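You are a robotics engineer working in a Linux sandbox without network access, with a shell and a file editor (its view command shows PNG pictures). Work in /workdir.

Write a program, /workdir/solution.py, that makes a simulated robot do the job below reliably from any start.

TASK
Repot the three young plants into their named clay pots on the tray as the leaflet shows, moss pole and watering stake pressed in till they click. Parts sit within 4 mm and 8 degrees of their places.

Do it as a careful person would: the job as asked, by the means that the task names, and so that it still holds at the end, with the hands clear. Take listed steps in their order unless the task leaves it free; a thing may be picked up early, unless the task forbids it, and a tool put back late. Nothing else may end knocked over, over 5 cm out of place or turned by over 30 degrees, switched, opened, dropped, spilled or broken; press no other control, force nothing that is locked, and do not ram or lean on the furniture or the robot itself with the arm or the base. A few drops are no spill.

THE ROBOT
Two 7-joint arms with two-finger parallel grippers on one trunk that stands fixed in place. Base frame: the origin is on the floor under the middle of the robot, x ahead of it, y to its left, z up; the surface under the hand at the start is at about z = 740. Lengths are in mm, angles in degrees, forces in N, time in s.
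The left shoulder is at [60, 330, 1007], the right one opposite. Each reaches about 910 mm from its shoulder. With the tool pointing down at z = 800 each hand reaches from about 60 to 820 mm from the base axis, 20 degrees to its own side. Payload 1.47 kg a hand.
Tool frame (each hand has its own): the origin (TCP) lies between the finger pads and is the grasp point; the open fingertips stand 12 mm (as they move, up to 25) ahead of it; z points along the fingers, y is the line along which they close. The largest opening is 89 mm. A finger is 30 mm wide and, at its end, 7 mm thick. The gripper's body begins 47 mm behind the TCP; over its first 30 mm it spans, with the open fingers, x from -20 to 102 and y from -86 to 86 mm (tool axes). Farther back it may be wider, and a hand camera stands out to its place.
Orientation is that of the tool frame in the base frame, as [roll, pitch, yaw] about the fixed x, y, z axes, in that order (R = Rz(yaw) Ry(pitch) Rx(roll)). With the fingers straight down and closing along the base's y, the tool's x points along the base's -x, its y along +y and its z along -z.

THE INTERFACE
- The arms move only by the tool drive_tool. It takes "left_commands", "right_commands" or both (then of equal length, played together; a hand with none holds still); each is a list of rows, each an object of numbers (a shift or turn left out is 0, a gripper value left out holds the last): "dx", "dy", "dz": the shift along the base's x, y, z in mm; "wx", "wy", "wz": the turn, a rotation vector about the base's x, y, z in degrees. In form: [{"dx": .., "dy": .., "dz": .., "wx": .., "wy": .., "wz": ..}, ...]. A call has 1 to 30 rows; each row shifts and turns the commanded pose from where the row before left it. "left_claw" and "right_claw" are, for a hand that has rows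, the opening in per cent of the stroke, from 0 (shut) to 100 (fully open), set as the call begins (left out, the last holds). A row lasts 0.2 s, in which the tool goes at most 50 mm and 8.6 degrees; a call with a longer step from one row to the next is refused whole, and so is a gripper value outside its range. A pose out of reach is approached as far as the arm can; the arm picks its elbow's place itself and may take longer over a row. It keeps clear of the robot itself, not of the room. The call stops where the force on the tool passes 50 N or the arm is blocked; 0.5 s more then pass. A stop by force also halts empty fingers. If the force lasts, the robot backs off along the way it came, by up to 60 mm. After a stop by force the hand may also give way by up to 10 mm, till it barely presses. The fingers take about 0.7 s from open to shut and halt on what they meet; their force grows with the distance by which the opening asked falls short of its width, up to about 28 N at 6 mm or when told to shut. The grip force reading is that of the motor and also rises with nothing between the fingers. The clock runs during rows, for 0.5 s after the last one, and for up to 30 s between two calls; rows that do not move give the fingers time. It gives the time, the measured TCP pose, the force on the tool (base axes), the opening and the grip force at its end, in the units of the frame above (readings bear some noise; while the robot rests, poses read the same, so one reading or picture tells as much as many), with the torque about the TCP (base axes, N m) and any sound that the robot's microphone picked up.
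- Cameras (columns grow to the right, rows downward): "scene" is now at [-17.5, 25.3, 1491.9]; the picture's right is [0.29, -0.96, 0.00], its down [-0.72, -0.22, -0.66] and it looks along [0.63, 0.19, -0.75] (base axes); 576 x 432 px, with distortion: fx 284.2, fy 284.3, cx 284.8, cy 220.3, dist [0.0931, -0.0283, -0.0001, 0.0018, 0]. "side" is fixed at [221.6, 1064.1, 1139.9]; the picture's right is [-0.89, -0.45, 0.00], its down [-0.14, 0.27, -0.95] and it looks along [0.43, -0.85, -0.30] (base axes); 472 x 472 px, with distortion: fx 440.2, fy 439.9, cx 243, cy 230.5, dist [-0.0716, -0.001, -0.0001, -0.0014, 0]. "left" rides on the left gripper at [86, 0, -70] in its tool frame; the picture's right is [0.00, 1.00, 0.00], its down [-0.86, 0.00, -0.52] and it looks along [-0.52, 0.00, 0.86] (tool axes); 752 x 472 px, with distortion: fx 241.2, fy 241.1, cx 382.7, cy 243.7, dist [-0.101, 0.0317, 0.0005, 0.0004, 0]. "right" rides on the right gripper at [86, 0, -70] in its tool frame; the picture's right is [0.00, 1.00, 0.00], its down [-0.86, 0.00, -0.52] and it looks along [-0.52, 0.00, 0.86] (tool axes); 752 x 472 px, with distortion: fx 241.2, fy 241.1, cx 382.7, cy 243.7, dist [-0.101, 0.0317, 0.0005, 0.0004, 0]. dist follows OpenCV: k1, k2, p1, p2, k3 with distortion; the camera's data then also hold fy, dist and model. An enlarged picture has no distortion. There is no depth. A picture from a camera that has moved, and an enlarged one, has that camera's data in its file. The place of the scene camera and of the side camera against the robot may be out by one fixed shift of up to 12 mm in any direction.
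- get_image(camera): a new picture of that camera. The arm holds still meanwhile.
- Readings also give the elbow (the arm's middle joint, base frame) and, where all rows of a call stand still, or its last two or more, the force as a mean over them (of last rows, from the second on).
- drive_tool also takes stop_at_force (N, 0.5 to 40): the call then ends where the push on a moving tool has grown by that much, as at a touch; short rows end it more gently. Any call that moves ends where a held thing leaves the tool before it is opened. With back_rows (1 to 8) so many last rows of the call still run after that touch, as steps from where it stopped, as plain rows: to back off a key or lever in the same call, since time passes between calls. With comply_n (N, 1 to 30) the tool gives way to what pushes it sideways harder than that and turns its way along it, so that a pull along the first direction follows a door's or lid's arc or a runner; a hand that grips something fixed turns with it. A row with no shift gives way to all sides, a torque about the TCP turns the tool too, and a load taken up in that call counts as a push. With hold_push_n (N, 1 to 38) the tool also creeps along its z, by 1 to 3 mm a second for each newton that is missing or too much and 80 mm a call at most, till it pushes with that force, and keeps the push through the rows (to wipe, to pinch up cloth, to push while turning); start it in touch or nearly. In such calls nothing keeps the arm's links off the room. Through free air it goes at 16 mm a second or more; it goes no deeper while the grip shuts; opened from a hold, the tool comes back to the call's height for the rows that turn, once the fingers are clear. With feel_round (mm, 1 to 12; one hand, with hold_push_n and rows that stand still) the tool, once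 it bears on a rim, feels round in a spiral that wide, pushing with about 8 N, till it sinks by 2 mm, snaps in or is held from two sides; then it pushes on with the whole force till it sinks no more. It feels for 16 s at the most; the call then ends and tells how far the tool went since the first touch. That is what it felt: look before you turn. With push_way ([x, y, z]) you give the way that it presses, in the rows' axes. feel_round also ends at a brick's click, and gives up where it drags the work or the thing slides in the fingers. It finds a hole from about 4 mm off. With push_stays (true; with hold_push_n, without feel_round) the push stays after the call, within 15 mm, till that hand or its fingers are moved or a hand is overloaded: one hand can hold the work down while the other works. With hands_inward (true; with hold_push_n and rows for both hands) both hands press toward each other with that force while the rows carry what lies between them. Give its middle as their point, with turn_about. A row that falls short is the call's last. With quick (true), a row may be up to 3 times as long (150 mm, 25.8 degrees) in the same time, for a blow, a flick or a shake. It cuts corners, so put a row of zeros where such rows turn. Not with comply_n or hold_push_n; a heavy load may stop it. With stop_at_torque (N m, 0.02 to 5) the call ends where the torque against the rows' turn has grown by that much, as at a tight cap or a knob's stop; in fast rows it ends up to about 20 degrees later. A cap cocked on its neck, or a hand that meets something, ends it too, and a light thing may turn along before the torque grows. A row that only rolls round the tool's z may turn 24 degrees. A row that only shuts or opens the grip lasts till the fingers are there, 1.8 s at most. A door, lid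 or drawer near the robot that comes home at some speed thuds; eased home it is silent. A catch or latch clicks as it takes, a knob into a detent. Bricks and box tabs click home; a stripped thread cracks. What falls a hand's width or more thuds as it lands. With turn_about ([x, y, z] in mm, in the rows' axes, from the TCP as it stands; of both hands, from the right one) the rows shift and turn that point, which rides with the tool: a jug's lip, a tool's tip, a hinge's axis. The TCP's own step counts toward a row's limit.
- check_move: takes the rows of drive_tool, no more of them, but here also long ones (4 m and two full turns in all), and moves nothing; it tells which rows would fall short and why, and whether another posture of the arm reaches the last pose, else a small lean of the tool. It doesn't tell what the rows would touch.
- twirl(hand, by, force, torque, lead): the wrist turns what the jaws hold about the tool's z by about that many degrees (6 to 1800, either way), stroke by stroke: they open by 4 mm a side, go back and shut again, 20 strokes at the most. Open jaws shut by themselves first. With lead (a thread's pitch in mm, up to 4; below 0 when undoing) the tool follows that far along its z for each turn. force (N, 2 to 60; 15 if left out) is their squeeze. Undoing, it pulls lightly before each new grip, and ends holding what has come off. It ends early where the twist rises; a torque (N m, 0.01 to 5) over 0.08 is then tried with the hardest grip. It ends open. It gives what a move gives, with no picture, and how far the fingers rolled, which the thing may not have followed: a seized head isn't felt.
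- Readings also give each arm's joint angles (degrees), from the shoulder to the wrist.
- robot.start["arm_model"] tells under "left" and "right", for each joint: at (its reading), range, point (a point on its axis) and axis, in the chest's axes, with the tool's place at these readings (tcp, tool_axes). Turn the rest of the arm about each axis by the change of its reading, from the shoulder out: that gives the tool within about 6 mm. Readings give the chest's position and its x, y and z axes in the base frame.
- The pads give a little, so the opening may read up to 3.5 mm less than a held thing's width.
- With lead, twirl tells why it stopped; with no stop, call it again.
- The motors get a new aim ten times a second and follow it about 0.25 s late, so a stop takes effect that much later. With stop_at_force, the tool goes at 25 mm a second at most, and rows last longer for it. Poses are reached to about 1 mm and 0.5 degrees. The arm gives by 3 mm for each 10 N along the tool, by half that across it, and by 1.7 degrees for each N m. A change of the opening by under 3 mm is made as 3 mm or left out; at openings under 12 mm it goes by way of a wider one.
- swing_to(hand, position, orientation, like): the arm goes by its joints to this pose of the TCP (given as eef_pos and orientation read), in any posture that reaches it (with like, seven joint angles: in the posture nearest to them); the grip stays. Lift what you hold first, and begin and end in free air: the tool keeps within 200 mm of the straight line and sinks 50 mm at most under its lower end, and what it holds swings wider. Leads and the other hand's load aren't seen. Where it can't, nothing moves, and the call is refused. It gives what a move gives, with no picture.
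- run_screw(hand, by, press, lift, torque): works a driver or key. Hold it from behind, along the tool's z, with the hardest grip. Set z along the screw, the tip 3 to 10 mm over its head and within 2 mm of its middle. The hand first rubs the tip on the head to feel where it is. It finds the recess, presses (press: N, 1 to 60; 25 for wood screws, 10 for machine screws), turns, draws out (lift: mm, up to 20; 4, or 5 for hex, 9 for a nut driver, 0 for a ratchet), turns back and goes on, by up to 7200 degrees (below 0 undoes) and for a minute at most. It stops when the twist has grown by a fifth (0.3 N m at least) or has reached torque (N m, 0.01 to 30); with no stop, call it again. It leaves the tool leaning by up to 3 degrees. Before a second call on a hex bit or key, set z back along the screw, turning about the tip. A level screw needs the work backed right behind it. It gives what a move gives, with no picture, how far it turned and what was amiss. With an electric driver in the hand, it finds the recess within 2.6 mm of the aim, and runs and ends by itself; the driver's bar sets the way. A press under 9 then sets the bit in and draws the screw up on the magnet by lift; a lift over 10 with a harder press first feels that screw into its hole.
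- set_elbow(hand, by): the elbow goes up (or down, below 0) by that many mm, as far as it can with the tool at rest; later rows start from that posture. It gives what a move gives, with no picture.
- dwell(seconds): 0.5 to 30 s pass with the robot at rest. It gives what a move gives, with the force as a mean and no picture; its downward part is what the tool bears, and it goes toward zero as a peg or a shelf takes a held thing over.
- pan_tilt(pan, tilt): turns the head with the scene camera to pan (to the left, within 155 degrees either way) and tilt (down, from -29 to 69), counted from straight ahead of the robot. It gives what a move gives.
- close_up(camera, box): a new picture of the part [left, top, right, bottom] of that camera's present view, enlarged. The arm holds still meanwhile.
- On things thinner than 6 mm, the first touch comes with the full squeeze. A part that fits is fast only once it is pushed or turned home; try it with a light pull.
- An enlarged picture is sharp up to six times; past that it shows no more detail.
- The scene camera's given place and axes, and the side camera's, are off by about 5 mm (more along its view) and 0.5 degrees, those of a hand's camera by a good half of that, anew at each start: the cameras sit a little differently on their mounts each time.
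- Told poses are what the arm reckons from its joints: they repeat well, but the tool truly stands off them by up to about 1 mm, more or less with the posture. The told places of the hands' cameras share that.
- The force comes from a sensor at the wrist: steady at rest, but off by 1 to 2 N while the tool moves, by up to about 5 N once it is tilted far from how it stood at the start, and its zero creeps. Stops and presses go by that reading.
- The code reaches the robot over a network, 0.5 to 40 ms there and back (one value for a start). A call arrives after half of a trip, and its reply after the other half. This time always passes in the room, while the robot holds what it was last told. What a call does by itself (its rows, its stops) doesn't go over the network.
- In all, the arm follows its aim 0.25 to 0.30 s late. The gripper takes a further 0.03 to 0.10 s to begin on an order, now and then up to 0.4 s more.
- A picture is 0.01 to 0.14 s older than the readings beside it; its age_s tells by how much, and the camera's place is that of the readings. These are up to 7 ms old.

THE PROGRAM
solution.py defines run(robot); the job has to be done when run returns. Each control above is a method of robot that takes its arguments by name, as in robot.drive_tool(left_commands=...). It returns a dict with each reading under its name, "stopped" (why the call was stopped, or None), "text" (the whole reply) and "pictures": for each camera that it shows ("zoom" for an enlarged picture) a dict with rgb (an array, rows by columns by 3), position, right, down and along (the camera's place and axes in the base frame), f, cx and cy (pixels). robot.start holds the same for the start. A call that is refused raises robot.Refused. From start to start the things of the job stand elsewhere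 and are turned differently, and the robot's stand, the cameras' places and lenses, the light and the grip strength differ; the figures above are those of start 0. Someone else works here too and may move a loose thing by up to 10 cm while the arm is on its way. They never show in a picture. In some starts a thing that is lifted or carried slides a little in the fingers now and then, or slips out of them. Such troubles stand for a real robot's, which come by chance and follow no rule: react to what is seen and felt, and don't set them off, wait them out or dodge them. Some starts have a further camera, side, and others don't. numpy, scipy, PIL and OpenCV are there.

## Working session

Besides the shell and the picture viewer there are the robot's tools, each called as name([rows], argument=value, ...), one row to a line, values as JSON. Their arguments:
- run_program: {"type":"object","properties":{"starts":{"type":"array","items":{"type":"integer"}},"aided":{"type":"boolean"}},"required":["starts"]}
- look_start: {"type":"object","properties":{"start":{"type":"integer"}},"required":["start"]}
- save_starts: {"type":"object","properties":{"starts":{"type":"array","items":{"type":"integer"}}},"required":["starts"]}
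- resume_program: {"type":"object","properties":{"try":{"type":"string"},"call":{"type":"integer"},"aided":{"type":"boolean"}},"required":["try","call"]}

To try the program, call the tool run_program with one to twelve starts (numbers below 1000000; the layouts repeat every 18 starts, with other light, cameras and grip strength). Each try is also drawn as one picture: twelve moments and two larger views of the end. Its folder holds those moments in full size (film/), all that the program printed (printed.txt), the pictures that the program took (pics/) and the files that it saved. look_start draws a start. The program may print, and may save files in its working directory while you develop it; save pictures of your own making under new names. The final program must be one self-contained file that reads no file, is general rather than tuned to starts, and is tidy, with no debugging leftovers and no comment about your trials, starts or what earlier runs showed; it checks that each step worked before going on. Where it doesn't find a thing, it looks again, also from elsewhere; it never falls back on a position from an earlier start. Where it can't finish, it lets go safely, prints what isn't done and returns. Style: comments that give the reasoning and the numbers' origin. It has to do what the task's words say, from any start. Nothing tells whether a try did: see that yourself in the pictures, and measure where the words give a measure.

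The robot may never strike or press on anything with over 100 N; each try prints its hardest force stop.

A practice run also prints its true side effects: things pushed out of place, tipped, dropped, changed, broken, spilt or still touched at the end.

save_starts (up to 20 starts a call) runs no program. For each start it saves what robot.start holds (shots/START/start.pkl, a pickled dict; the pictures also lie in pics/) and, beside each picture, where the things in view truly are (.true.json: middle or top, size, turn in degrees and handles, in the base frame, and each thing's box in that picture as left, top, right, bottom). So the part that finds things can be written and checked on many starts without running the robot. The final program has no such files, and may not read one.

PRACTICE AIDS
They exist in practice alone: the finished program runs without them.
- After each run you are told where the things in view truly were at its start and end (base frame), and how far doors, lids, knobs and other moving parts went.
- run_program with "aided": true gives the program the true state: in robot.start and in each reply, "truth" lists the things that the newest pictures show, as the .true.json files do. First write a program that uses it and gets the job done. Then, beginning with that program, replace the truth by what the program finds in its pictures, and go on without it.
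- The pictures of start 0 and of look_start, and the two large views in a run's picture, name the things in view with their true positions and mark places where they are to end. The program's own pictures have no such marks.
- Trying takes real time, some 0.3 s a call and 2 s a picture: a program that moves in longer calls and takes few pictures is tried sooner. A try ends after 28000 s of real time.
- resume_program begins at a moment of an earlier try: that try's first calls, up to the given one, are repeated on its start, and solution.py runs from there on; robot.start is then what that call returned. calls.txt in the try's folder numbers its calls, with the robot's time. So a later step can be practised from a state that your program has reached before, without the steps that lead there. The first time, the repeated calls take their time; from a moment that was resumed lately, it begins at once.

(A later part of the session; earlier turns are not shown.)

```bash
cd /workdir && cat src/80_job.py
```

```text
# ---------------------------------------------------------------- the job

class Job:
    ROUNDS = 20

    def __init__(self, robot):
        self.robot, self.state = robot, robot.start
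        self.hands = [Hand(self, "left", 1), Hand(self, "right", -1)]
        self.bench = Bench()
        # The move under way, the canes that were heard to click, and an entry for each time a plant was turned.
        self.move, self.fast, self.turned = None, set(), []

    # ------------------------------------------------------------ the arms in free air

    def routers(self, hand):
        space = self.bench.space(without=[hand.load])
        return [Router(hand.kinematics, space, hand.balls(), ease) for ease in (0.0, 0.4, 1.0)]

    def rise(self, hand):
        legs = next((legs for router in self.routers(hand) for legs, _ in router.climbs(hand.angles, hand.tool)), None)
        if legs is None:
            # Even the slimmest margins leave no way, so it is felt for: back along the fingers, then up.
            hand.feel(hand.tool @ pose((0, 0, -30)), 8.0)
            if hand.feel(shifted(hand.tool, (Router.HIGH - hand.tool[2, 3]) * UP), 8.0) or hand.tool[2, 3] < Router.HIGH - 60:
                raise Trouble(f"no free way up for the {hand.name} hand")
        elif legs:
            hand.follow(legs)

    def swing(self, hand, angles):
        self.rise(hand)
        for goals in ([angles], [hand.kinematics.postures(hand.rest)[0], angles]):
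            if all(self.try_swings(hand, goal) for goal in goals):
                return
        raise Trouble(f"no free way to swing the {hand.name} arm")

    def try_swings(self, hand, goal):
        start = hand.angles
        if np.abs(start - goal).max() < 1:
            return True
        for stops in self.routers(hand)[0].swings(start, goal):
            try:
                for angles in stops:
                    hand.swing(angles)
                return True
            except self.robot.Refused:
                if np.abs(start - hand.angles).max() > 1:
                    break
        return False

    def park(self, hand):
        if not hand.at_rest:
            self.swing(hand, hand.kinematics.postures(hand.rest)[0])

    def park_both(self):
        for hand in self.hands:
            self.park(hand)

    def lead(self, hand, angles):
        """Swings an arm to a posture over the bench, with the other out of its way."""
        self.park(self.hands[hand is self.hands[0]])
        self.swing(hand, angles)

    # ------------------------------------------------------------ one move

    def grasp(self, move):
        hand, thing, self.move = move.hand, move.thing, move
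        top, legs, _ = move.descent
        self.lead(hand, top)
        hand.gape = move.gape
        hand.follow(legs, **hand.claw(move.gape))
        self.eyes.find(hand, thing, 15)
        move.source = thing.T
        hand.exit, grasp, _ = move.pick_poses()
        hand.settle(hand.exit, 2.0)
        if hand.feel(grasp, 5.0):
            raise Trouble(f"the fingers met something on their way to the {thing.name}")
        # Someone may have moved it while the hand came in.
        self.eyes.find(hand, thing, 6)
        move.source = thing.T
        hand.settle(move.pick_poses()[1], 1.0)
        hand.set_claw(0)
        if not move.width - 4.5 < hand.opening < move.width + 14:
            raise Trouble(f"the fingers did not close on the {thing.name}")

    def pick(self, move):
        """The first bit of the lift is felt. If the part sticks, slides far or slips out, the hand goes back the way it came.
        A cane would then miss its hole, so it stays in hand, to be put back by sight."""
        self.grasp(move)
        hand, thing, (_, grasp, lifted), width = move.hand, move.thing, move.pick_poses(), move.hand.opening
        # The jaws have pushed it to their middle.
        hand.hold = shifted(inverse(hand.tool) @ thing.T, (0, -(inverse(hand.tool) @ grasp)[1, 3], 0))
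        if isinstance(thing, Pot):
            self.eyes.unread.add(thing)
        stuck = hand.feel(shifted(hand.tool, (thing.guarded + 4) * UP), 14.0)
        # In a sound grip the opening stays within about 1 mm.
        sound = not (stuck or abs(hand.opening - width) > 1.5 or self.eyes.has_slid(hand, thing))
        if sound or isinstance(thing, Cane) and not stuck and hand.opening > 1:
            hand.load, hand.exit = thing, None
        else:
            if hand.opening > 1:
                hand.feel(grasp, 3.0, 3.0)
            hand.set_claw(move.gape)
            hand.feel(grasp, 4.0)
        if not sound:
            raise Trouble(f"the {thing.name} did not come along as it was taken")
        hand.glide(lifted)

    def carry(self, move):
        hand, (above, seat, _) = move.hand, move.put_poses()
        ways = (router.carry(hand.angles, hand.tool, above, [seat])[0] for router in self.routers(hand))
        legs = next((legs for legs in ways if legs is not None), None)
        if legs is None:
            raise Trouble(f"no free way to carry the {move.thing.name}")
        for leg in legs:
            hand.follow([leg], (32.0, 7.0))

    def aim(self, move):
        """Takes a look, and gives the tool's pose that puts the load on its target. A lean that the load has taken in
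        the fingers is made up for as far as there is room for the hand; the pot's cone rights the rest."""
        hand, thing = move.hand, move.thing
        holder, place = self.bench.home(thing) if move.final else (None, None)
        self.eyes.watch(hand, holder)
        target = move.target
        if move.final:
            home = self.bench.home(thing)[1]
            move.target = home @ inverse(place) @ move.target
            # Each part has 2 to 3 mm of play in its holder. That would add up, so half of the holder's error is taken back.
            target = shifted(move.target, np.clip((self.bench.due(thing) - home)[:3, 3] / 2, -1.7, 1.7))
        plain = shifted(target @ move.grip, (target - target @ move.grip @ hand.hold)[:3, 3])
        seats = Leg(target @ inverse(hand.hold), plain).at([0, 0.5, 1])
        gaps = self.bench.space([thing]).gaps(placed(seats, hand_balls(move.width)))
        return seats[np.argmax(gaps >= min(gaps[-1] - 1, 1))]

    def lower(self, move):
        """Feels the load down into its place; True if it got there. Where it lands on an edge, it is looked at again
        and tried a little aside."""
        hand, thing = move.hand, move.thing
        above, lift = hand.tool, thing.lift_at(move.target)
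        blocked = False
        if lift > thing.guarded + 25:
            seat = self.aim(move)
            hand.settle(shifted(seat, lift * UP), 3.0)
            blocked = hand.feel(shifted(seat, thing.guarded * UP), 6.0)
        for aside in () if blocked else (*np.zeros((2, 3)), *ring(4.0, 0, 6), *ring(7.5, 0, 10)):
            seat = shifted(self.aim(move), aside)
            hand.settle(shifted(seat, thing.guarded * UP), 0.7)
            falls = move.final and thing.drop
            if not hand.feel(shifted(seat, (0 if falls else -9) * UP), 4.0, 3.0) and not falls:
                break
            if hand.tool[2, 3] < seat[2, 3] + thing.entry or move.target[2, 3] < BENCH + 1:
                return True
            hand.glide(shifted(seat, thing.guarded * UP))
        hand.feel(above, 10.0)
        return False

    @staticmethod
    def press(hand):
        """A cane clicks at 11 to 17 N, and the arm gives by about 1 mm a newton. Where the hand sinks without a click,
        the cane slides in the fingers."""
        height = hand.tool[2, 3]
        for force in (18.0, 22.0, 26.0):
            if not hand.clicked and hand.tool[2, 3] > height - 8:
                hand.feel(shifted(hand.tool, -(force + 8) * UP), force, 1.5)

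    def thumb(self, hand, cane):
        """Pushes on the cane's top with the lower edge of the shut fingertips, which needs no friction."""
        axes, start = hand.tool[:3, :3], hand.tool
        edge = axes @ (13 * np.clip(-4 * axes[2, 0], -1, 1), 0, tip_reach(0))
        over = pose(cane.at + (cane.length + 12) * UP - edge, axes)
        beside = shifted(start, max(over[2, 3] - start[2, 3], 0) * UP)
        hand.set_claw(0)
        if not (hand.feel(beside, 6.0) or hand.feel(over, 6.0)) and hand.feel(shifted(over, -20 * UP), 4.0, 3.0):
            self.press(hand)
            hand.glide(over)
        hand.feel(beside, 6.0)

    def let_go(self, move):
        """The way out is planned from the grip as it was taken, so a hand that has slid goes back there, barely open."""
        hand, thing = move.hand, move.thing
        stand = thing.T if is_fallen(thing.T) else upright(*thing.at[:2], move.target[2, 3], yaw_of(thing.T))
        hand.load, thing.T, planned = None, shifted(stand, -thing.drop * move.final * UP), stand @ move.grip
        if norm((planned - hand.tool)[:3, 3]) > 3.5 or norm(turn_between(planned, hand.tool)) > 2:
            hand.set_claw(min(hand.opening + 10, move.release))
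            hand.feel(planned, 4.0)
        hand.exit = hand.tool @ pose(move.way_out)
        self.back_out(hand, move.release)

    @staticmethod
    def back_out(hand, gape):
        goal, hand.exit = hand.exit, None
        hand.set_claw(gape)
        if hand.feel(goal, 8.0):
            raise Trouble(f"the {hand.name} hand met something on its way out")

    def put(self, move):
        hand, thing = move.hand, move.thing
        self.carry(move)
        hand.clicked, clicks = False, move.final and isinstance(thing, Cane)
        if not (self.lower(move) or self.lower(move)):
            raise Trouble(f"the {thing.name} does not go into its place")
        if clicks:
            self.press(hand)
            if hand.clicked:
                self.fast.add(thing)
        self.let_go(move)
        self.eyes.find(hand, thing, 10)
        if clicks and not hand.clicked:
            self.thumb(hand, thing)
            if not hand.clicked:
                raise Trouble(f"the {thing.name} did not click")
            self.fast.add(thing)

    # ------------------------------------------------------------ after trouble

    def put_back(self, move):
        """Where it came from, else on a free spot nearby; failing that, it is lowered gently where it is."""
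        hand, thing, planner = move.hand, move.thing, Planner(self.bench, move.thing)
        move.final = False
        for target in [move.source, *planner.spots_nearby()]:
            way_out = planner.access(move.k, target, True)[1]
            if way_out is not None:
                move.target, move.way_out = target, way_out
                try:
                    return self.put(move)
                except Trouble:
                    if hand.load is None or hand.slipped:
                        raise
        hand.feel(shifted(hand.tool, (BENCH - 5 - thing.at[2]) * UP), 4.0)
        move.target = thing.T
        return self.let_go(move)

    def set_down(self, move):
        """A plant that hangs by a stalk hangs askew. It is lowered onto a free spot till it bears, and then freed at once,
        so that it can right itself."""
        hand, thing = move.hand, move.thing
        move.grip, spots = inverse(hand.hold), Planner(self.bench, thing).spots_nearby()
        for move.target in spots if spots and norm(spots[0][:2, 3] - thing.at[:2]) > 35 else ():
            try:
                self.carry(move)
                break
            except Trouble:
                if hand.load is None:
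                    raise
        hand.feel(shifted(hand.tool, (BENCH - 40 - thing.at[2]) * UP), 3.0, 3.0)
        hand.load = None
        hand.set_claw(min(move.release + 15, Hand.STROKE))
        self.state = self.robot.dwell(seconds=1.0)

    def free_hands(self):
        for hand in self.hands:
            if hand.slipped:
                if hand.load is not None:
                    self.set_down(self.move)
                hand.slipped = False
                self.eyes.seek(hand, self.move)
            elif hand.load is not None:
                self.put_back(self.move)
            elif hand.exit is not None:
                self.back_out(hand, self.move.gape)

    # ------------------------------------------------------------ the steps

    def ready_hands(self):
        """Each hand with the small cost of calling it back from its rest."""
        return [(hand, 0.5 * hand.at_rest) for hand in self.hands]

    def plan(self, thing):
        targets = [self.bench.home(thing)[1] @ upright(0, 0, thing.drop, turn) for turn in thing.turns]
        return Planner(self.bench, thing).choose(self.ready_hands(), targets)

    def bring(self, thing):
        """Takes a part home, if need be by way of stopovers on the bench where the grip is changed."""
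        if is_fallen(thing.T):
            self.stand_up(thing)
        moves = []
        for _ in range(5):
            if not (moves and Planner(self.bench, thing).renewed(moves[0])):
                moves = self.plan(thing)
            if not moves:
                raise Trouble(f"no grip found for the {thing.name}")
            move = moves.pop(0)
            self.pick(move)
            self.put(move)
            if move.final and not (isinstance(thing, Pot) and self.eyes.is_perched(move.hand, thing)):
                break
        if not self.bench.is_home(thing):
            raise Trouble(f"the {thing.name} does not sit in its place")

    def move_to_spot(self, planner, spots):
        for move in planner.chain(self.ready_hands(), planner.thing.T, spots, 0, np.inf, 20):
            move.final = False
            self.pick(move)
            self.put(move)

    def stand_up(self, plant):
        """Held level by its stub it may swivel under its own weight, so a grip round the root ball is preferred."""
        planner = Planner(self.bench, plant)
        planner.dislike = np.where(np.isfinite(planner.dislike), planner.dislike + 20, 0)
        self.move_to_spot(planner, planner.spots[::2])

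    def set_aside(self):
        """A disc that lies so close to the tray that the pots would leave no room for the hand is moved away first."""
        bench = self.bench
        for disc in filter(self.is_open, bench.discs):
            now = [pot.T for pot in bench.pots]
            for pot in bench.pots:
                pot.T = bench.home(pot)[1]
            hemmed_in = not self.plan(disc)
            for pot, T in zip(bench.pots, now):
                pot.T = T
            if hemmed_in:
                planner = Planner(bench, disc)
                self.move_to_spot(planner, [T for T in planner.spots if T[0, 3] < 600])

    def straighten(self, plant):
        """A cane that goes in a little off turns its plant. The plant is turned back where it stands, by that cane."""
        self.turned.append(plant)
        handle = self.bench.cane_in(plant) or plant
        turn = upright(*plant.at, -self.bench.skew(plant)) @ pose(-plant.at)
        for move in Planner(self.bench, handle).chain(self.ready_hands(), handle.T, [turn @ handle.T], 0, np.inf, 20):
            self.grasp(move)
            move.hand.feel(turn @ move.hand.tool, 8.0, 1.0)
            for thing in {plant, handle}:
                thing.T = turn @ thing.T
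            move.hand.exit = move.hand.tool @ pose(move.way_out)
            self.back_out(move.hand, move.release)

    def is_open(self, thing):
        """A plant that took its cane stands sound. It is not taken out again for its yaw, or for what the pictures err by."""
        limits = (15.0, 180.0) if self.bench.cane_in(thing) else ()
        return not self.bench.is_home(thing, *limits) or isinstance(thing, Cane) and thing not in self.fast

    def open_parts(self):
        """What is still to do, in the leaflet's order. The plants go in from the right, which leaves the hands most room."""
        bench = self.bench
        return [thing for thing in (*bench.pots, *bench.discs, *bench.plants[::-1], *bench.canes) if self.is_open(thing)]

    def place_pots(self):
        """Their labels are read before, and again in the rings, where a pot that has turned in the fingers is set right."""
        bench = self.bench
        self.eyes.read_labels()
        if any(map(self.is_open, bench.pots)):
            self.set_aside()
        for angle in (6.0, 5.0, 6.0):
            for pot, plant in zip(bench.pots, bench.plants):
                if not bench.is_home(pot, angle=angle) and (self.is_open(pot) or self.is_open(plant)):
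                    # The fingers find no room between a root ball and its pot.
                    if bench.is_home(plant, 30, 180):
                        planner = Planner(bench, plant)
                        self.move_to_spot(planner, planner.spots[::2])
                    self.bring(pot)
            self.eyes.read_labels()

    def do_steps(self):
        self.place_pots()
        for thing in self.open_parts():
            self.bring(thing)
            # The task allows 4 mm and 8 degrees, of which the measuring takes some.
            if isinstance(thing, Plant) and not self.bench.is_home(thing, 3.5, 5.0):
                self.bring(thing)

    def work(self):
        """Round by round: look at all, then do what is open. Trouble ends a round; the same one thrice ends the work."""
        troubles = []
        for _ in range(self.ROUNDS):
            try:
                self.free_hands()
                self.eyes.survey()
                if self.open_parts():
                    self.do_steps()
                    continue
                # From overhead a plant's yaw is seen to within 3 degrees.
                askew = [plant for plant in self.bench.plants if abs(self.bench.skew(plant)) > 5 and self.turned.count(plant) < 2]
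                if not askew:
                    return
                for plant in askew:
                    self.straighten(plant)
            except (Trouble, self.robot.Refused) as trouble:
                print(f"Looking again, as {trouble}.")
                troubles.append(str(trouble))
                if self.move is not None:
                    self.move.thing.shun(self.move.k)
                    self.eyes.doubt_label(self.move.thing)
                if troubles.count(str(trouble)) == 3:
                    return

    def withdraw(self):
        for step in (self.free_hands, *(partial(self.park, hand) for hand in self.hands)):
            try:
                step()
            except (Trouble, self.robot.Refused) as trouble:
                print(f"While withdrawing: {trouble}.")


def run(robot):
    job = Job(robot)
    job.work()
    job.withdraw()
    left = job.open_parts() or [plant for plant in job.bench.plants if abs(job.bench.skew(plant)) > 8]
    print("Not in place: " + ", ".join(thing.name for thing in left) + "." if left else "All three plants are repotted.")
```

```bash
cd /workdir && cat src/70_plans.py src/60_routes.py
```

```text
# ---------------------------------------------------------------- choosing a grip

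class Bench:
    """The parts as last seen, and the fixed things round them."""

    def __init__(self):
        self.tray, self.pack, self.block, self.leaflet = Tray(), Pack(), Block(), Leaflet()
        self.pots = [Pot("terracotta pot", 25), Pot("cream pot", 29), Pot("slate pot", 33)]
        self.discs = [Disc(f"drain disc for the {pot.name}") for pot in self.pots]
        self.plants = make_plants()
        self.canes = [Cane("moss pole", [(12.15, 35), (12.15, 222)], 205.0),
                      Cane("watering stake", [(8.25, 32), (8.25, 76), (14.1, 94), (14.1, 124)], 70.0)]
        self.things = [self.tray, self.pack, self.block, *self.pots, *self.discs, *self.plants, *self.canes, self.leaflet]
        # The robot's columns and mast with the margin that it keeps, the fence, and the neighbours' kits.
        self.fixed = [lathe([(90, 740), (90, 1090), (0, 1090)], (60, y), 14) for y in (330, -330)] + [
            lathe([(70, 740), (70, 1550)], (-60, 0), 14), sheet((945, -900, BENCH), (0, 1800, 0), (0, 0, 700), 15),
            sheet((835, -370, BENCH), (0, -400, 0), (110, 0, 270), 12), slab((665, -425), 330, 230, 25),
            slab((665, -690), 330, 300, 150), slab((620, 940), 440, 300, 150)]

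    def space(self, without=(), extra=()):
        parts = [thing.points() for thing in self.things if thing.T is not None and thing not in without]
        return Space(self.fixed + parts + list(extra), BENCH)

    def home(self, thing):
        """The part that takes the thing, and the thing's pose in it, as the leaflet shows."""
        if thing in self.pots:
            return self.tray, self.tray.ring(self.pots.index(thing) - 1)
        if thing in self.canes:
            plant = self.plants[2 * self.canes.index(thing)]
            return plant, plant.T @ pose((*Plant.SOCKET, Plant.SEAT))
        pot = self.pots[(self.discs + self.plants).index(thing) % 3]
        height = Pot.FLOOR + Disc.THICK * (thing in self.plants)
        return pot, upright(*pot.at + height * UP, yaw_of(self.tray.T) + 110 * (thing is self.plants[2]))

    def due(self, thing):
        """The thing's pose if all the parts under it sat exactly in their places."""
        holder, place = self.home(thing)
        if holder in self.plants:
            return self.due(holder) @ inverse(holder.T) @ place
        return shifted(place, (self.due(holder) - holder.T)[:3, 3]) if holder in self.pots else place

    def is_home(self, thing, distance=8.0, angle=12.0):
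        """A disc's or cane's yaw is set as it is put in, and not judged afterward."""
        if any(part.T is None for part in (thing, self.tray, *self.pots, *(self.plants if thing in self.canes else ()))):
            return False
        return norm(thing.at - self.home(thing)[1][:3, 3]) < distance and (len(thing.turns) > 2 or abs(self.skew(thing)) <= angle)

    def skew(self, thing):
        return wrap(yaw_of(thing.T) - yaw_of(self.home(thing)[1]), 360 / len(thing.turns))

    def cane_in(self, plant):
        return next((cane for cane in self.canes if self.is_home(cane) and self.home(cane)[0] is plant), None)


class Move:
    """One part carried by one hand: the tool's pose in the part's frame, where the part is taken and set down,
    and the ways (in the tool's frame) by which the open hand comes and leaves. A final move takes it home."""

    def __init__(self, hand, thing, k, source, target, way_in, way_out):
        self.hand, self.thing, self.k, self.source, self.target = hand, thing, k, source, target
        self.grip, self.width, _ = (column[k] for column in thing.grip_table())
        self.gape, self.release = np.minimum(self.width + np.array(thing.slack), Hand.STROKE)
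        self.way_in, self.way_out, self.descent, self.final = way_in, way_out, None, True
        self.pick = (hand, k, source.tobytes())

    def pick_poses(self):
        grasp = self.source @ self.grip
        return [grasp @ pose(self.way_in), grasp, shifted(grasp, self.thing.lift_at(self.source) * UP)]

    def put_poses(self):
        seat = self.target @ self.grip
        return [shifted(seat, self.thing.lift_at(self.target) * UP), seat, seat @ pose(self.way_out)]


class Planner:
    WAY, LEAST_GAP, FAIR = 70.0, 2.0, 14.0

    def __init__(self, bench, thing):
        self.bench, self.thing = bench, thing
        self.grips, self.widths, self.dislike = thing.grip_table()
        self.usual = np.flatnonzero(np.isfinite(self.dislike))
        self.others, self.own = bench.space(without=[thing]), Space([thing.cloud], -1000)
        # What has been worked out already, and the picks that no way leads down to.
        self.known, self.cut_off = {}, set()
        # Free spots on the bench, for all but a cane, which can't stand by itself.
        grid = np.array([(x, y, BENCH) for x in (420, 490, 560, 630, 700) for y in range(-250, 620, 70)])
        columns = np.array([[(x, y, BENCH + z, 60) for z in (30, 130, 230)] for x, y, _ in grid])
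        self.spots = [upright(*spot, yaw) for spot in grid[self.others.gaps(columns, floor=False) > 20]
                      for yaw in range(0, 360, 30 if thing.round else 20) if not isinstance(thing, Cane)]

    def spots_nearby(self):
        spots = [upright(*T[:3, 3], yaw_of(self.thing.T)) for T in self.spots if yaw_of(T) == 0]
        return sorted(spots, key=lambda T: norm(T[:3, 3] - self.thing.at))[:5]

    def sweep(self, space, tool, shift, balls):
        """The least gap along a straight move: roughly first, then, as leaves are thin, every 5 mm."""
        for spacing in (24, 5):
            tools = np.tile(tool, (int(norm(shift) / spacing) + 2, 1, 1))
            tools[:, :3, 3] += np.linspace(np.zeros(3), shift, len(tools))
            gap = space.gaps(placed(tools, balls)).min()
            if not self.LEAST_GAP <= gap < 18:
                break
        return gap

    def access(self, k, T, leaving):
        """With the part at T: the least gap round the hand at grip k, on its best way to it, and that way."""
        grip, gape = self.grips[k], min(self.widths[k] + self.thing.slack[leaving], Hand.STROKE)
        key = (np.round(T @ grip, 2) + 0.0).tobytes(), gape
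            opened, shut = hand_balls(gape), hand_balls(self.widths[k])
            gap, best = self.others.gaps(placed(T @ grip, opened))[0], (-1.0, None)
            if gap >= self.LEAST_GAP:
                gap = min(gap, self.sweep(self.others, T @ grip, self.thing.lift_at(T) * UP, shut))
            if gap >= self.LEAST_GAP:
                for way in self.WAY * unit(np.array([-grip[:3, 2], UP - grip[:3, 2], -grip[:3, 2] * (1, 1, 0.01), UP])):
                    least = min(gap, self.sweep(self.own, grip, way, opened),
                                self.sweep(self.others, T @ grip, T[:3, :3] @ way, opened))
                    if least > best[0] + 1.0:
                        best = (least, way @ grip[:3, :3])
                    if least > min(gap - 1, 7):
                        break
            self.known[key] = best

    def comfort(self, hand, places, which):
        """For [place, grip of which, bend of the wrist]: the arm's cost there or lifted off it, and joints 5 and 7."""
        low, high = np.split(self.postures(hand, [*places, *(shifted(T, self.thing.lift_at(T) * UP) for T in places)], which), 2)
        low[..., 0] = np.maximum(low[..., 0], high[..., 0])
        return low

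    def postures(self, hand, places, which):
        """The cost is inf where the arm can't reach or its links would touch something."""
        tools = (np.array(places)[:, None] @ self.grips[which][None]).reshape(-1, 4, 4)
        # On a round part many pairs of place and grip come to the same pose of the tool.
        _, first, same = np.unique(np.round(tools, 2).reshape(-1, 16) + 0.0, axis=0, return_index=True, return_inverse=True)
        tools = tools[first]
        table = np.tile([np.inf, 0, 0], (len(tools), 2, 1))
        flange = tools[:, :3, 3] - norm(hand.kinematics.hand) * tools[:, :3, 2]
        near = np.flatnonzero(np.linalg.norm(flange - hand.kinematics.shoulder, axis=1) < hand.kinematics.stretch + 80)
        for part in np.array_split(near, len(near) // 500 + 1) if len(near) else ():
            q, elbows, wrists, forearms, cost = hand.kinematics.best(tools[part], 12.0)
            fine = np.nonzero(np.isfinite(cost))
            if len(fine[0]):
                links = arm_balls(tools[part[fine[0]]], elbows[fine], wrists[fine], forearms[fine])
                cost[fine] = np.where(self.others.gaps(links) > 8, cost[fine], np.inf)
            table[part] = np.stack([cost, q[..., 4], q[..., 6]], -1)
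        return table[same.ravel()].reshape(len(places), -1, 2, 3)

    @staticmethod
    def effort(a, b):
        """The cost of going between two entries of comfort. A wrist that has to turn far runs into its stops."""
        return (a[..., 0] + b[..., 0] + np.sum(((a[..., 1:] - b[..., 1:]) / 130) ** 4, -1)).min(-1)

    @staticmethod
    def tightness(gap):
        return (max(10.0 - gap, 0.0) / 3.5) ** 2

    def moves(self, hands, source, targets, enough=25):
        """The best moves from source to any of the targets, as (cost, move)."""
        candidates = []
        for hand, extra in hands:
            first = self.comfort(hand, [source], np.arange(len(self.grips)))[0]
            which = np.flatnonzero(np.isfinite(first[..., 0].min(1) + self.dislike))
            if len(which):
                turn = np.array([wrap(yaw_of(target) - yaw_of(source)) / 150 for target in targets]) ** 2
                cost = self.effort(first[which], self.comfort(hand, targets, which)) + self.dislike[which] + extra + turn[:, None]
                candidates += [(cost[j, i], hand, which[i], j) for j, i in zip(*np.nonzero(np.isfinite(cost)))]
        found = []
        for cost, hand, k, j in sorted(candidates, key=lambda entry: entry[0]):
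            if len(found) >= enough and (cost > found[0][0] or len(found) >= 6 * enough):
                break
            gap_in, way_in = self.access(k, source, False)
            # A grip that the arm later proves unable to get to must not fill the whole list.
            if gap_in >= self.LEAST_GAP and sum((move.hand, move.k) == (hand, k) for _, move in found) < 8:
                gap_out, way_out = self.access(k, targets[j], True)
                if gap_out >= self.LEAST_GAP:
                    move = Move(hand, self.thing, k, source, targets[j], way_in, way_out)
                    found.append((cost + self.tightness(gap_in) + self.tightness(gap_out), move))
                    found.sort(key=lambda entry: entry[0])
        return found

    def usable(self, hands, places, leaving, count):
        """The count best grips at any of the places, as (cost of the grip, hand, k, its entry of comfort)."""
        candidates, found = [], []
        for hand, extra in hands:
            table = self.comfort(hand, places, self.usual)
            cost = table[..., 0].min(-1) + self.dislike[self.usual] + extra
            candidates += [(cost[j, k], hand, k, j, table[j, k]) for j, k in zip(*np.nonzero(np.isfinite(cost)))]
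        for cost, hand, k, j, entry in sorted(candidates, key=lambda entry: entry[0]):
            gap, _ = self.access(k, places[j], leaving)
            if gap >= self.LEAST_GAP and not any(other[1:3] == (hand, k) for other in found):
                found.append((cost - entry[:, 0].min() + self.tightness(gap), hand, k, entry))
            if len(found) == count:
                break
        return found

    def on_spots(self, hand, k):
        """The entries of comfort for grip k at every free spot."""
        if (hand, k) not in self.known:
            self.known[hand, k] = self.comfort(hand, self.spots, [k])[:, 0]
        return self.known[hand, k]

    def stopovers(self, hands, source, targets, stops):
        """Moves to a free spot from which the part should reach a target with stops - 1 further stopovers,
        as (cost of the whole chain, move), the cheapest first."""
        starts, ends = self.usable(hands, [source], False, 14), self.usable(hands, targets, True, 14)
        if not (self.spots and starts and ends):
            return
        first, last = (np.array([cost + self.effort(entry, self.on_spots(hand, k)) for cost, hand, k, entry in grips])
                       for grips in (starts, ends))
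        rest = last.min(0)
        if stops > 1:
            tables = [self.on_spots(hand, k) for hand, _ in hands for k in self.usual[::len(self.usual) // 8 + 1]]
            near = np.argsort(rest)[:60]
            rest = np.min([(self.effort(table[:, None], table[None, near]) + rest[near]).min(1) for table in tables], 0)
        way = sum(np.array([norm(spot[:3, 3] - T[:3, 3]) for spot in self.spots]) for T in (source, targets[0]))
        rest = rest + way / 400
        for j in np.argsort(first.min(0) + rest)[:80]:
            for i in np.argsort(first[:, j])[:3]:
                _, hand, k, _ = starts[i]
                gap, way_out = self.access(k, self.spots[j], True)
                move = Move(hand, self.thing, k, source, self.spots[j], self.access(k, source, False)[1], way_out)
                if np.isfinite(first[i, j] + rest[j]) and gap >= self.LEAST_GAP and move.pick not in self.cut_off:
                    yield first[i, j] + rest[j], move
                    break

    def turnable(self, move):
        """A quick test of the joints alone, before the costly one."""
        kinematics, (_, grasp, lifted), (above, seat, _) = move.hand.kinematics, move.pick_poses(), move.put_poses()
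        for posture in kinematics.postures(grasp):
            for whole in level_legs(lifted, above):
                middle = whole.at([0.5])[0]
                for bow, rise in ((70, 50), (-30, 140)):
                    top = shifted(middle, bow * unit((kinematics.shoulder - middle[:3, 3]) * (1, 1, 0)) + rise * UP)
                    legs = chain_of([grasp, lifted, top, above, seat], True)
                    if kinematics.follow(posture, np.concatenate([leg.steps(35, 8) for leg in legs])) is not None:
                        return True
        return False

    def rehearsed(self, move, ease=0.0):
        """True if the arm can be led through the whole move, from free air back to free air."""
        if not (ease or self.turnable(move)):
            return False
        kinematics, pick, put = move.hand.kinematics, move.pick_poses(), move.put_poses()
        before, after = (Router(kinematics, self.bench.space([self.thing], [apply(T, self.thing.cloud)]), hand_balls(gape), ease)
                         for T, gape in ((move.source, move.gape), (move.target, move.release)))
        load = placed(inverse(move.grip), self.thing.balls)[0]
        loaded = Router(kinematics, self.others, np.vstack([hand_balls(move.width), load]), ease)
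        for move.descent in before.descents(pick):
            _, angles = loaded.carry(move.descent[2], pick[2], put[0], put[1:])
            if angles is not None and any(True for _ in after.climbs(angles, put[2])):
                return True
        if move.descent is None:
            self.cut_off.add(move.pick)
        return False

    def renewed(self, move):
        """True if a move planned earlier still works, now that the part stands where it does."""
        move.source = self.thing.T
        gap, move.way_in = self.access(move.k, move.source, False)
        return gap >= self.LEAST_GAP and any(self.rehearsed(move, ease) for ease in (0.0, 0.5))

    def chain(self, hands, source, targets, stops, limit, tries):
        """A rehearsed list of moves with that many stopovers and a cost under limit, or an empty one."""
        moves = self.stopovers(hands, source, targets, stops) if stops else self.moves(hands, source, targets, tries)
        for cost, move in islice((entry for entry in moves if entry[1].pick not in self.cut_off), tries):
            if cost < limit and self.rehearsed(move):
                move.final = not stops
                rest = self.chain(hands, move.target, targets, stops - 1, limit, 4) if stops else []
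                if rest or not stops:
                    return [move] + rest
        return []

    def choose(self, hands, targets):
        """The moves that take the part to one of the targets. A stopover is better than a cramped grip."""
        for stops, limit in ((0, self.FAIR), (1, 2 * self.FAIR), (0, np.inf), (2, np.inf), (1, np.inf)):
            moves = self.chain(hands, self.thing.T, targets, stops, limit, 20)
            if moves:
                return moves
        return []


# ---------------------------------------------------------------- routes

class Space:
    """What a hand and its load have to keep clear of: a cloud of surface points, and the bench."""

    def __init__(self, clouds, bench):
        self.tree = cKDTree(np.vstack(clouds), balanced_tree=False)
        self.bench = bench

    def gaps(self, balls, floor=True):
        """The least gap for each set of balls [n, m, 4]; gaps over 40 mm all count as 40."""
        centres, radii = balls[..., :3], balls[..., 3]
        gap = np.full(radii.shape, 40.0)
        for part, widest in ((radii <= 14, 14), (radii > 14, 62)):
            if part.any():
                gap[part] = self.tree.query(centres[part], distance_upper_bound=widest + 40)[0] - radii[part]
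        if floor:
            gap = np.minimum(gap, centres[..., 2] - radii - self.bench)
        return np.minimum(gap.min(-1), 40.0)


def placed(tools, balls):
    tools = np.asarray(tools).reshape(-1, 4, 4)
    centres = np.einsum("nij,mj->nmi", tools[:, :3, :3], balls[:, :3]) + tools[:, None, :3, 3]
    return np.concatenate([centres, np.broadcast_to(balls[None, :, 3:], centres.shape[:2] + (1,))], -1)


class Leg:
    """A straight move. A level leg turns about the vertical, which keeps a load upright; any other
    turns the fingers' direction the short way and rolls about it. laps adds whole turns."""

    def __init__(self, start, end, level=False, laps=0):
        self.start, self.end, self.level, self.laps = start, end, level, laps
        A, B = start[:3, :3], end[:3, :3]
        self.axis = UP if level else A[:, 2]
        moved = B @ A.T @ self.axis
        cross = np.cross(self.axis, moved)
        self.swing = unit(cross) * np.arctan2(norm(cross), self.axis @ moved)
        rest = Rotation.from_rotvec(-self.swing).as_matrix() @ B @ A.T
        self.twist = Rotation.from_matrix(rest).as_rotvec() @ self.axis + 2 * np.pi * laps
        self.length = norm(end[:3, 3] - start[:3, 3])
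        self.angle = np.degrees(np.hypot(self.twist, norm(self.swing)))

    def at(self, shares):
        shares = np.asarray(shares, float)[:, None]
        turn = Rotation.from_rotvec(shares * self.swing) * Rotation.from_rotvec(shares * self.twist * self.axis)
        tools = np.tile(np.eye(4), (len(shares), 1, 1))
        tools[:, :3, :3] = turn.as_matrix() @ self.start[:3, :3]
        tools[:, :3, 3] = self.start[:3, 3] + shares * (self.end[:3, 3] - self.start[:3, 3])
        return tools

    def steps(self, shift=14.0, turn=4.0):
        count = int(max(1, np.ceil(self.length / shift), np.ceil(self.angle / turn)))
        return self.at(np.arange(1, count + 1) / count)

    def paced(self, shift, turn):
        """One pose a row, the first and last rows shorter so that nothing is jerked."""
        need = max(self.length / shift, self.angle / turn, 0.01)
        count = int(np.ceil(need + 1)) if need > 1 else 1 + (need > 0.4)
        pace = np.minimum(1.0, np.minimum(np.arange(count) + 1, count - np.arange(count)) / 2)
        return self.at(np.cumsum(pace) / pace.sum())

    def effort(self):
        return np.hypot(self.length, 4 * self.angle) + 40


def chain_of(poses, level=False):
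    return [Leg(a, b, level) for a, b in zip(poses, poses[1:])]


def level_legs(start, end):
    """The two ways round between two poses of an upright load, the shorter first."""
    return sorted((Leg(start, end, True, laps) for laps in (0, 1, -1)), key=Leg.effort)[:2]


def reversed_legs(legs):
    return [Leg(leg.end, leg.start, leg.level, leg.laps * -1) for leg in legs[::-1]]


class Router:
    """Tries ways for one arm, with the given balls round its tool, on the model of the arm and the bench.
    Plans are made with full margins; ease (0 to 1) gives them up where things turned out otherwise."""

    # A swing sinks by 50 mm at most, and the tallest part tops out at 1020.
    HIGH = 1130.0

    def __init__(self, kinematics, space, balls, ease=0.0):
        self.kinematics, self.space, self.balls, self.ease = kinematics, space, balls, ease
        self.ends = []

    def set_ends(self, poses, upward):
        """At these poses the way may be as tight as they are; the margin grows with the distance, of which the upward
        part counts by that share."""
        self.ends = [(T[:3, 3], min(self.space.gaps(placed(T, self.balls))[0] - 1.5, 4.0) - 4 * self.ease, (1, 1, upward))
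                     for T in poses]

    def trace(self, q, legs):
        """The arm's angles after the legs, or None if it can't follow them."""
        for leg in legs:
            trail = self.kinematics.follow(q, leg.steps())
            if trail is None or not self.kinematics.allows(trail[2], 240 - 60 * self.ease).all():
                return None
            if self.kinematics.margin(trail[0]).min() < 6 - 15 * self.ease:
                return None
            if np.any(self.space.gaps(arm_balls(leg.steps(), *trail[1:])) < 6 - 10 * self.ease):
                return None
            q = trail[0][-1]
        return q

    def clear(self, legs):
        tools = np.concatenate([leg.steps() for leg in legs])
        need = np.full(len(tools), 15 - 9 * self.ease)
        for position, gap, shares in self.ends:
            need = np.minimum(need, gap + 0.15 * np.linalg.norm((tools[:, :3, 3] - position) * shares, axis=1))
        return all(np.all(self.space.gaps(placed(tools[part], self.balls)) >= need[part])
                   for part in (slice(len(tools) // 2, len(tools) // 2 + 1), slice(None, None, 5), slice(None)))

    def inward(self, T, by):
        return shifted(T, by * unit((self.kinematics.shoulder - T[:3, 3]) * (1, 1, 0)))

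    def climbs(self, q, start):
        """Ways from start up into free air, the plainest first, each with the angles at its top. They must not
        thread between leaves, which could hook on the hand."""
        self.set_ends([start], 0.8 * (1 - self.ease))
        if start[2, 3] > self.HIGH - 5:
            yield [], q
        for back, rise in ((0, 0), (0, 60), (50, 0), (0, 130), (50, 60), (100, 0), (100, 100)):
            knee = shifted(start @ pose((0, 0, -back)), rise * UP)
            for pull in (0, 70, 140, 220, -70):
                top = self.inward(shifted(knee, max(self.HIGH - knee[2, 3], 10) * UP), pull)
                legs = chain_of([start, knee, top] if back or rise else [start, top])
                end = self.trace(q, legs) if top[0, 3] > 230 and self.clear(legs) else None
                if end is not None:
                    yield legs, end

    def descents(self, poses):
        """Ways down from free air through the poses, found backward from a good posture at the last one:
        (angles at the top, legs to the first pose, angles at the last)."""
        onward = chain_of(poses)
        for posture in self.kinematics.postures(poses[-1]):
            q = self.trace(posture, reversed_legs(onward))
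            for legs, top in self.climbs(q, poses[0]) if q is not None else ():
                end = self.trace(top, reversed_legs(legs) + onward)
                if end is not None:
                    yield top, reversed_legs(legs), end
                    break

    def carry(self, q, start, goal, then):
        """A way that keeps the load upright: straight, or up, across and down, also bowed toward the shoulder.
        From its end the arm has to be able to follow the poses in then. Gives the legs and the angles after those."""
        self.set_ends([start, goal], 0)
        heights = max(start[2, 3], goal[2, 3]) + np.array([0, 40, 80, 125, 175, 230, 290])
        for whole in level_legs(start, goal):
            routes, failures = [], 0
            for height in heights:
                a, b = (shifted(T, (height - T[2, 3]) * UP) for T in (start, goal))
                for bow in (0, 80, 160, -70):
                    middle = self.inward(whole.at([0.5])[0], bow)
                    middle[2, 3] = height
                    routes += [[start, first, middle, last, goal] for first in (start, a) for last in (goal, b)]
            routes = np.array(routes)
            routes = routes[np.isfinite(self.kinematics.best(routes[:, 1:4], 12.0)[-1][:, int(q[5] < 0)]).reshape(-1, 3).all(1)]
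            spans = np.linalg.norm(np.diff(routes[..., :3, 3], axis=1), axis=-1)
            for k in np.argsort((spans + 30 * (spans > 0.5)).sum(1)):
                legs = [leg for leg in chain_of(routes[k], True) if leg.length > 0.5 or leg.angle > 0.2]
                if failures < 5 and (not legs or self.clear(legs)):
                    end = self.trace(q, legs + chain_of([goal, *then]))
                    if end is not None:
                        return legs, end
                    failures += 1
        return None, None

    def swings(self, start, goal):
        """Ways between two postures in free air, as the postures to swing to in turn. The joints move evenly, if need
        be by way of a more upright arm; each stretch is so short that the robot has no cause to seek its own way."""
        for upright_share in (0, 0.25, 0.5, 0.75):
            middle = (start + goal) / 2 * (1 - upright_share * np.array([0, 1, 0, 1, 0, 0, 0]))
            path = np.vstack([np.linspace(start, middle, 21), np.linspace(middle, goal, 21)[1:]])
            tools, points, axes = (np.array(part) for part in zip(*map(self.kinematics.chain, path)))
            links = arm_balls(tools, points[:, 3], points[:, 4], axes[:, 4])
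            if min(self.space.gaps(placed(tools, self.balls))[3:-3].min() - 30, self.space.gaps(links)[3:-3].min() - 15) < 0:
                continue
            tips, stops = tools[:, :3, 3], [0]
            while stops[-1] < 40:
                i = stops[-1]
                stops.append(next(j for j in range(20 if upright_share and i < 20 else 40, i, -1)
                                  if np.linalg.norm(tips[i:j + 1] - np.linspace(tips[i], tips[j], j - i + 1), axis=1).max() < 170
                                  and tips[i:j + 1, 2].min() > min(tips[i, 2], tips[j, 2]) - 40))
            yield path[stops[1:]]
```

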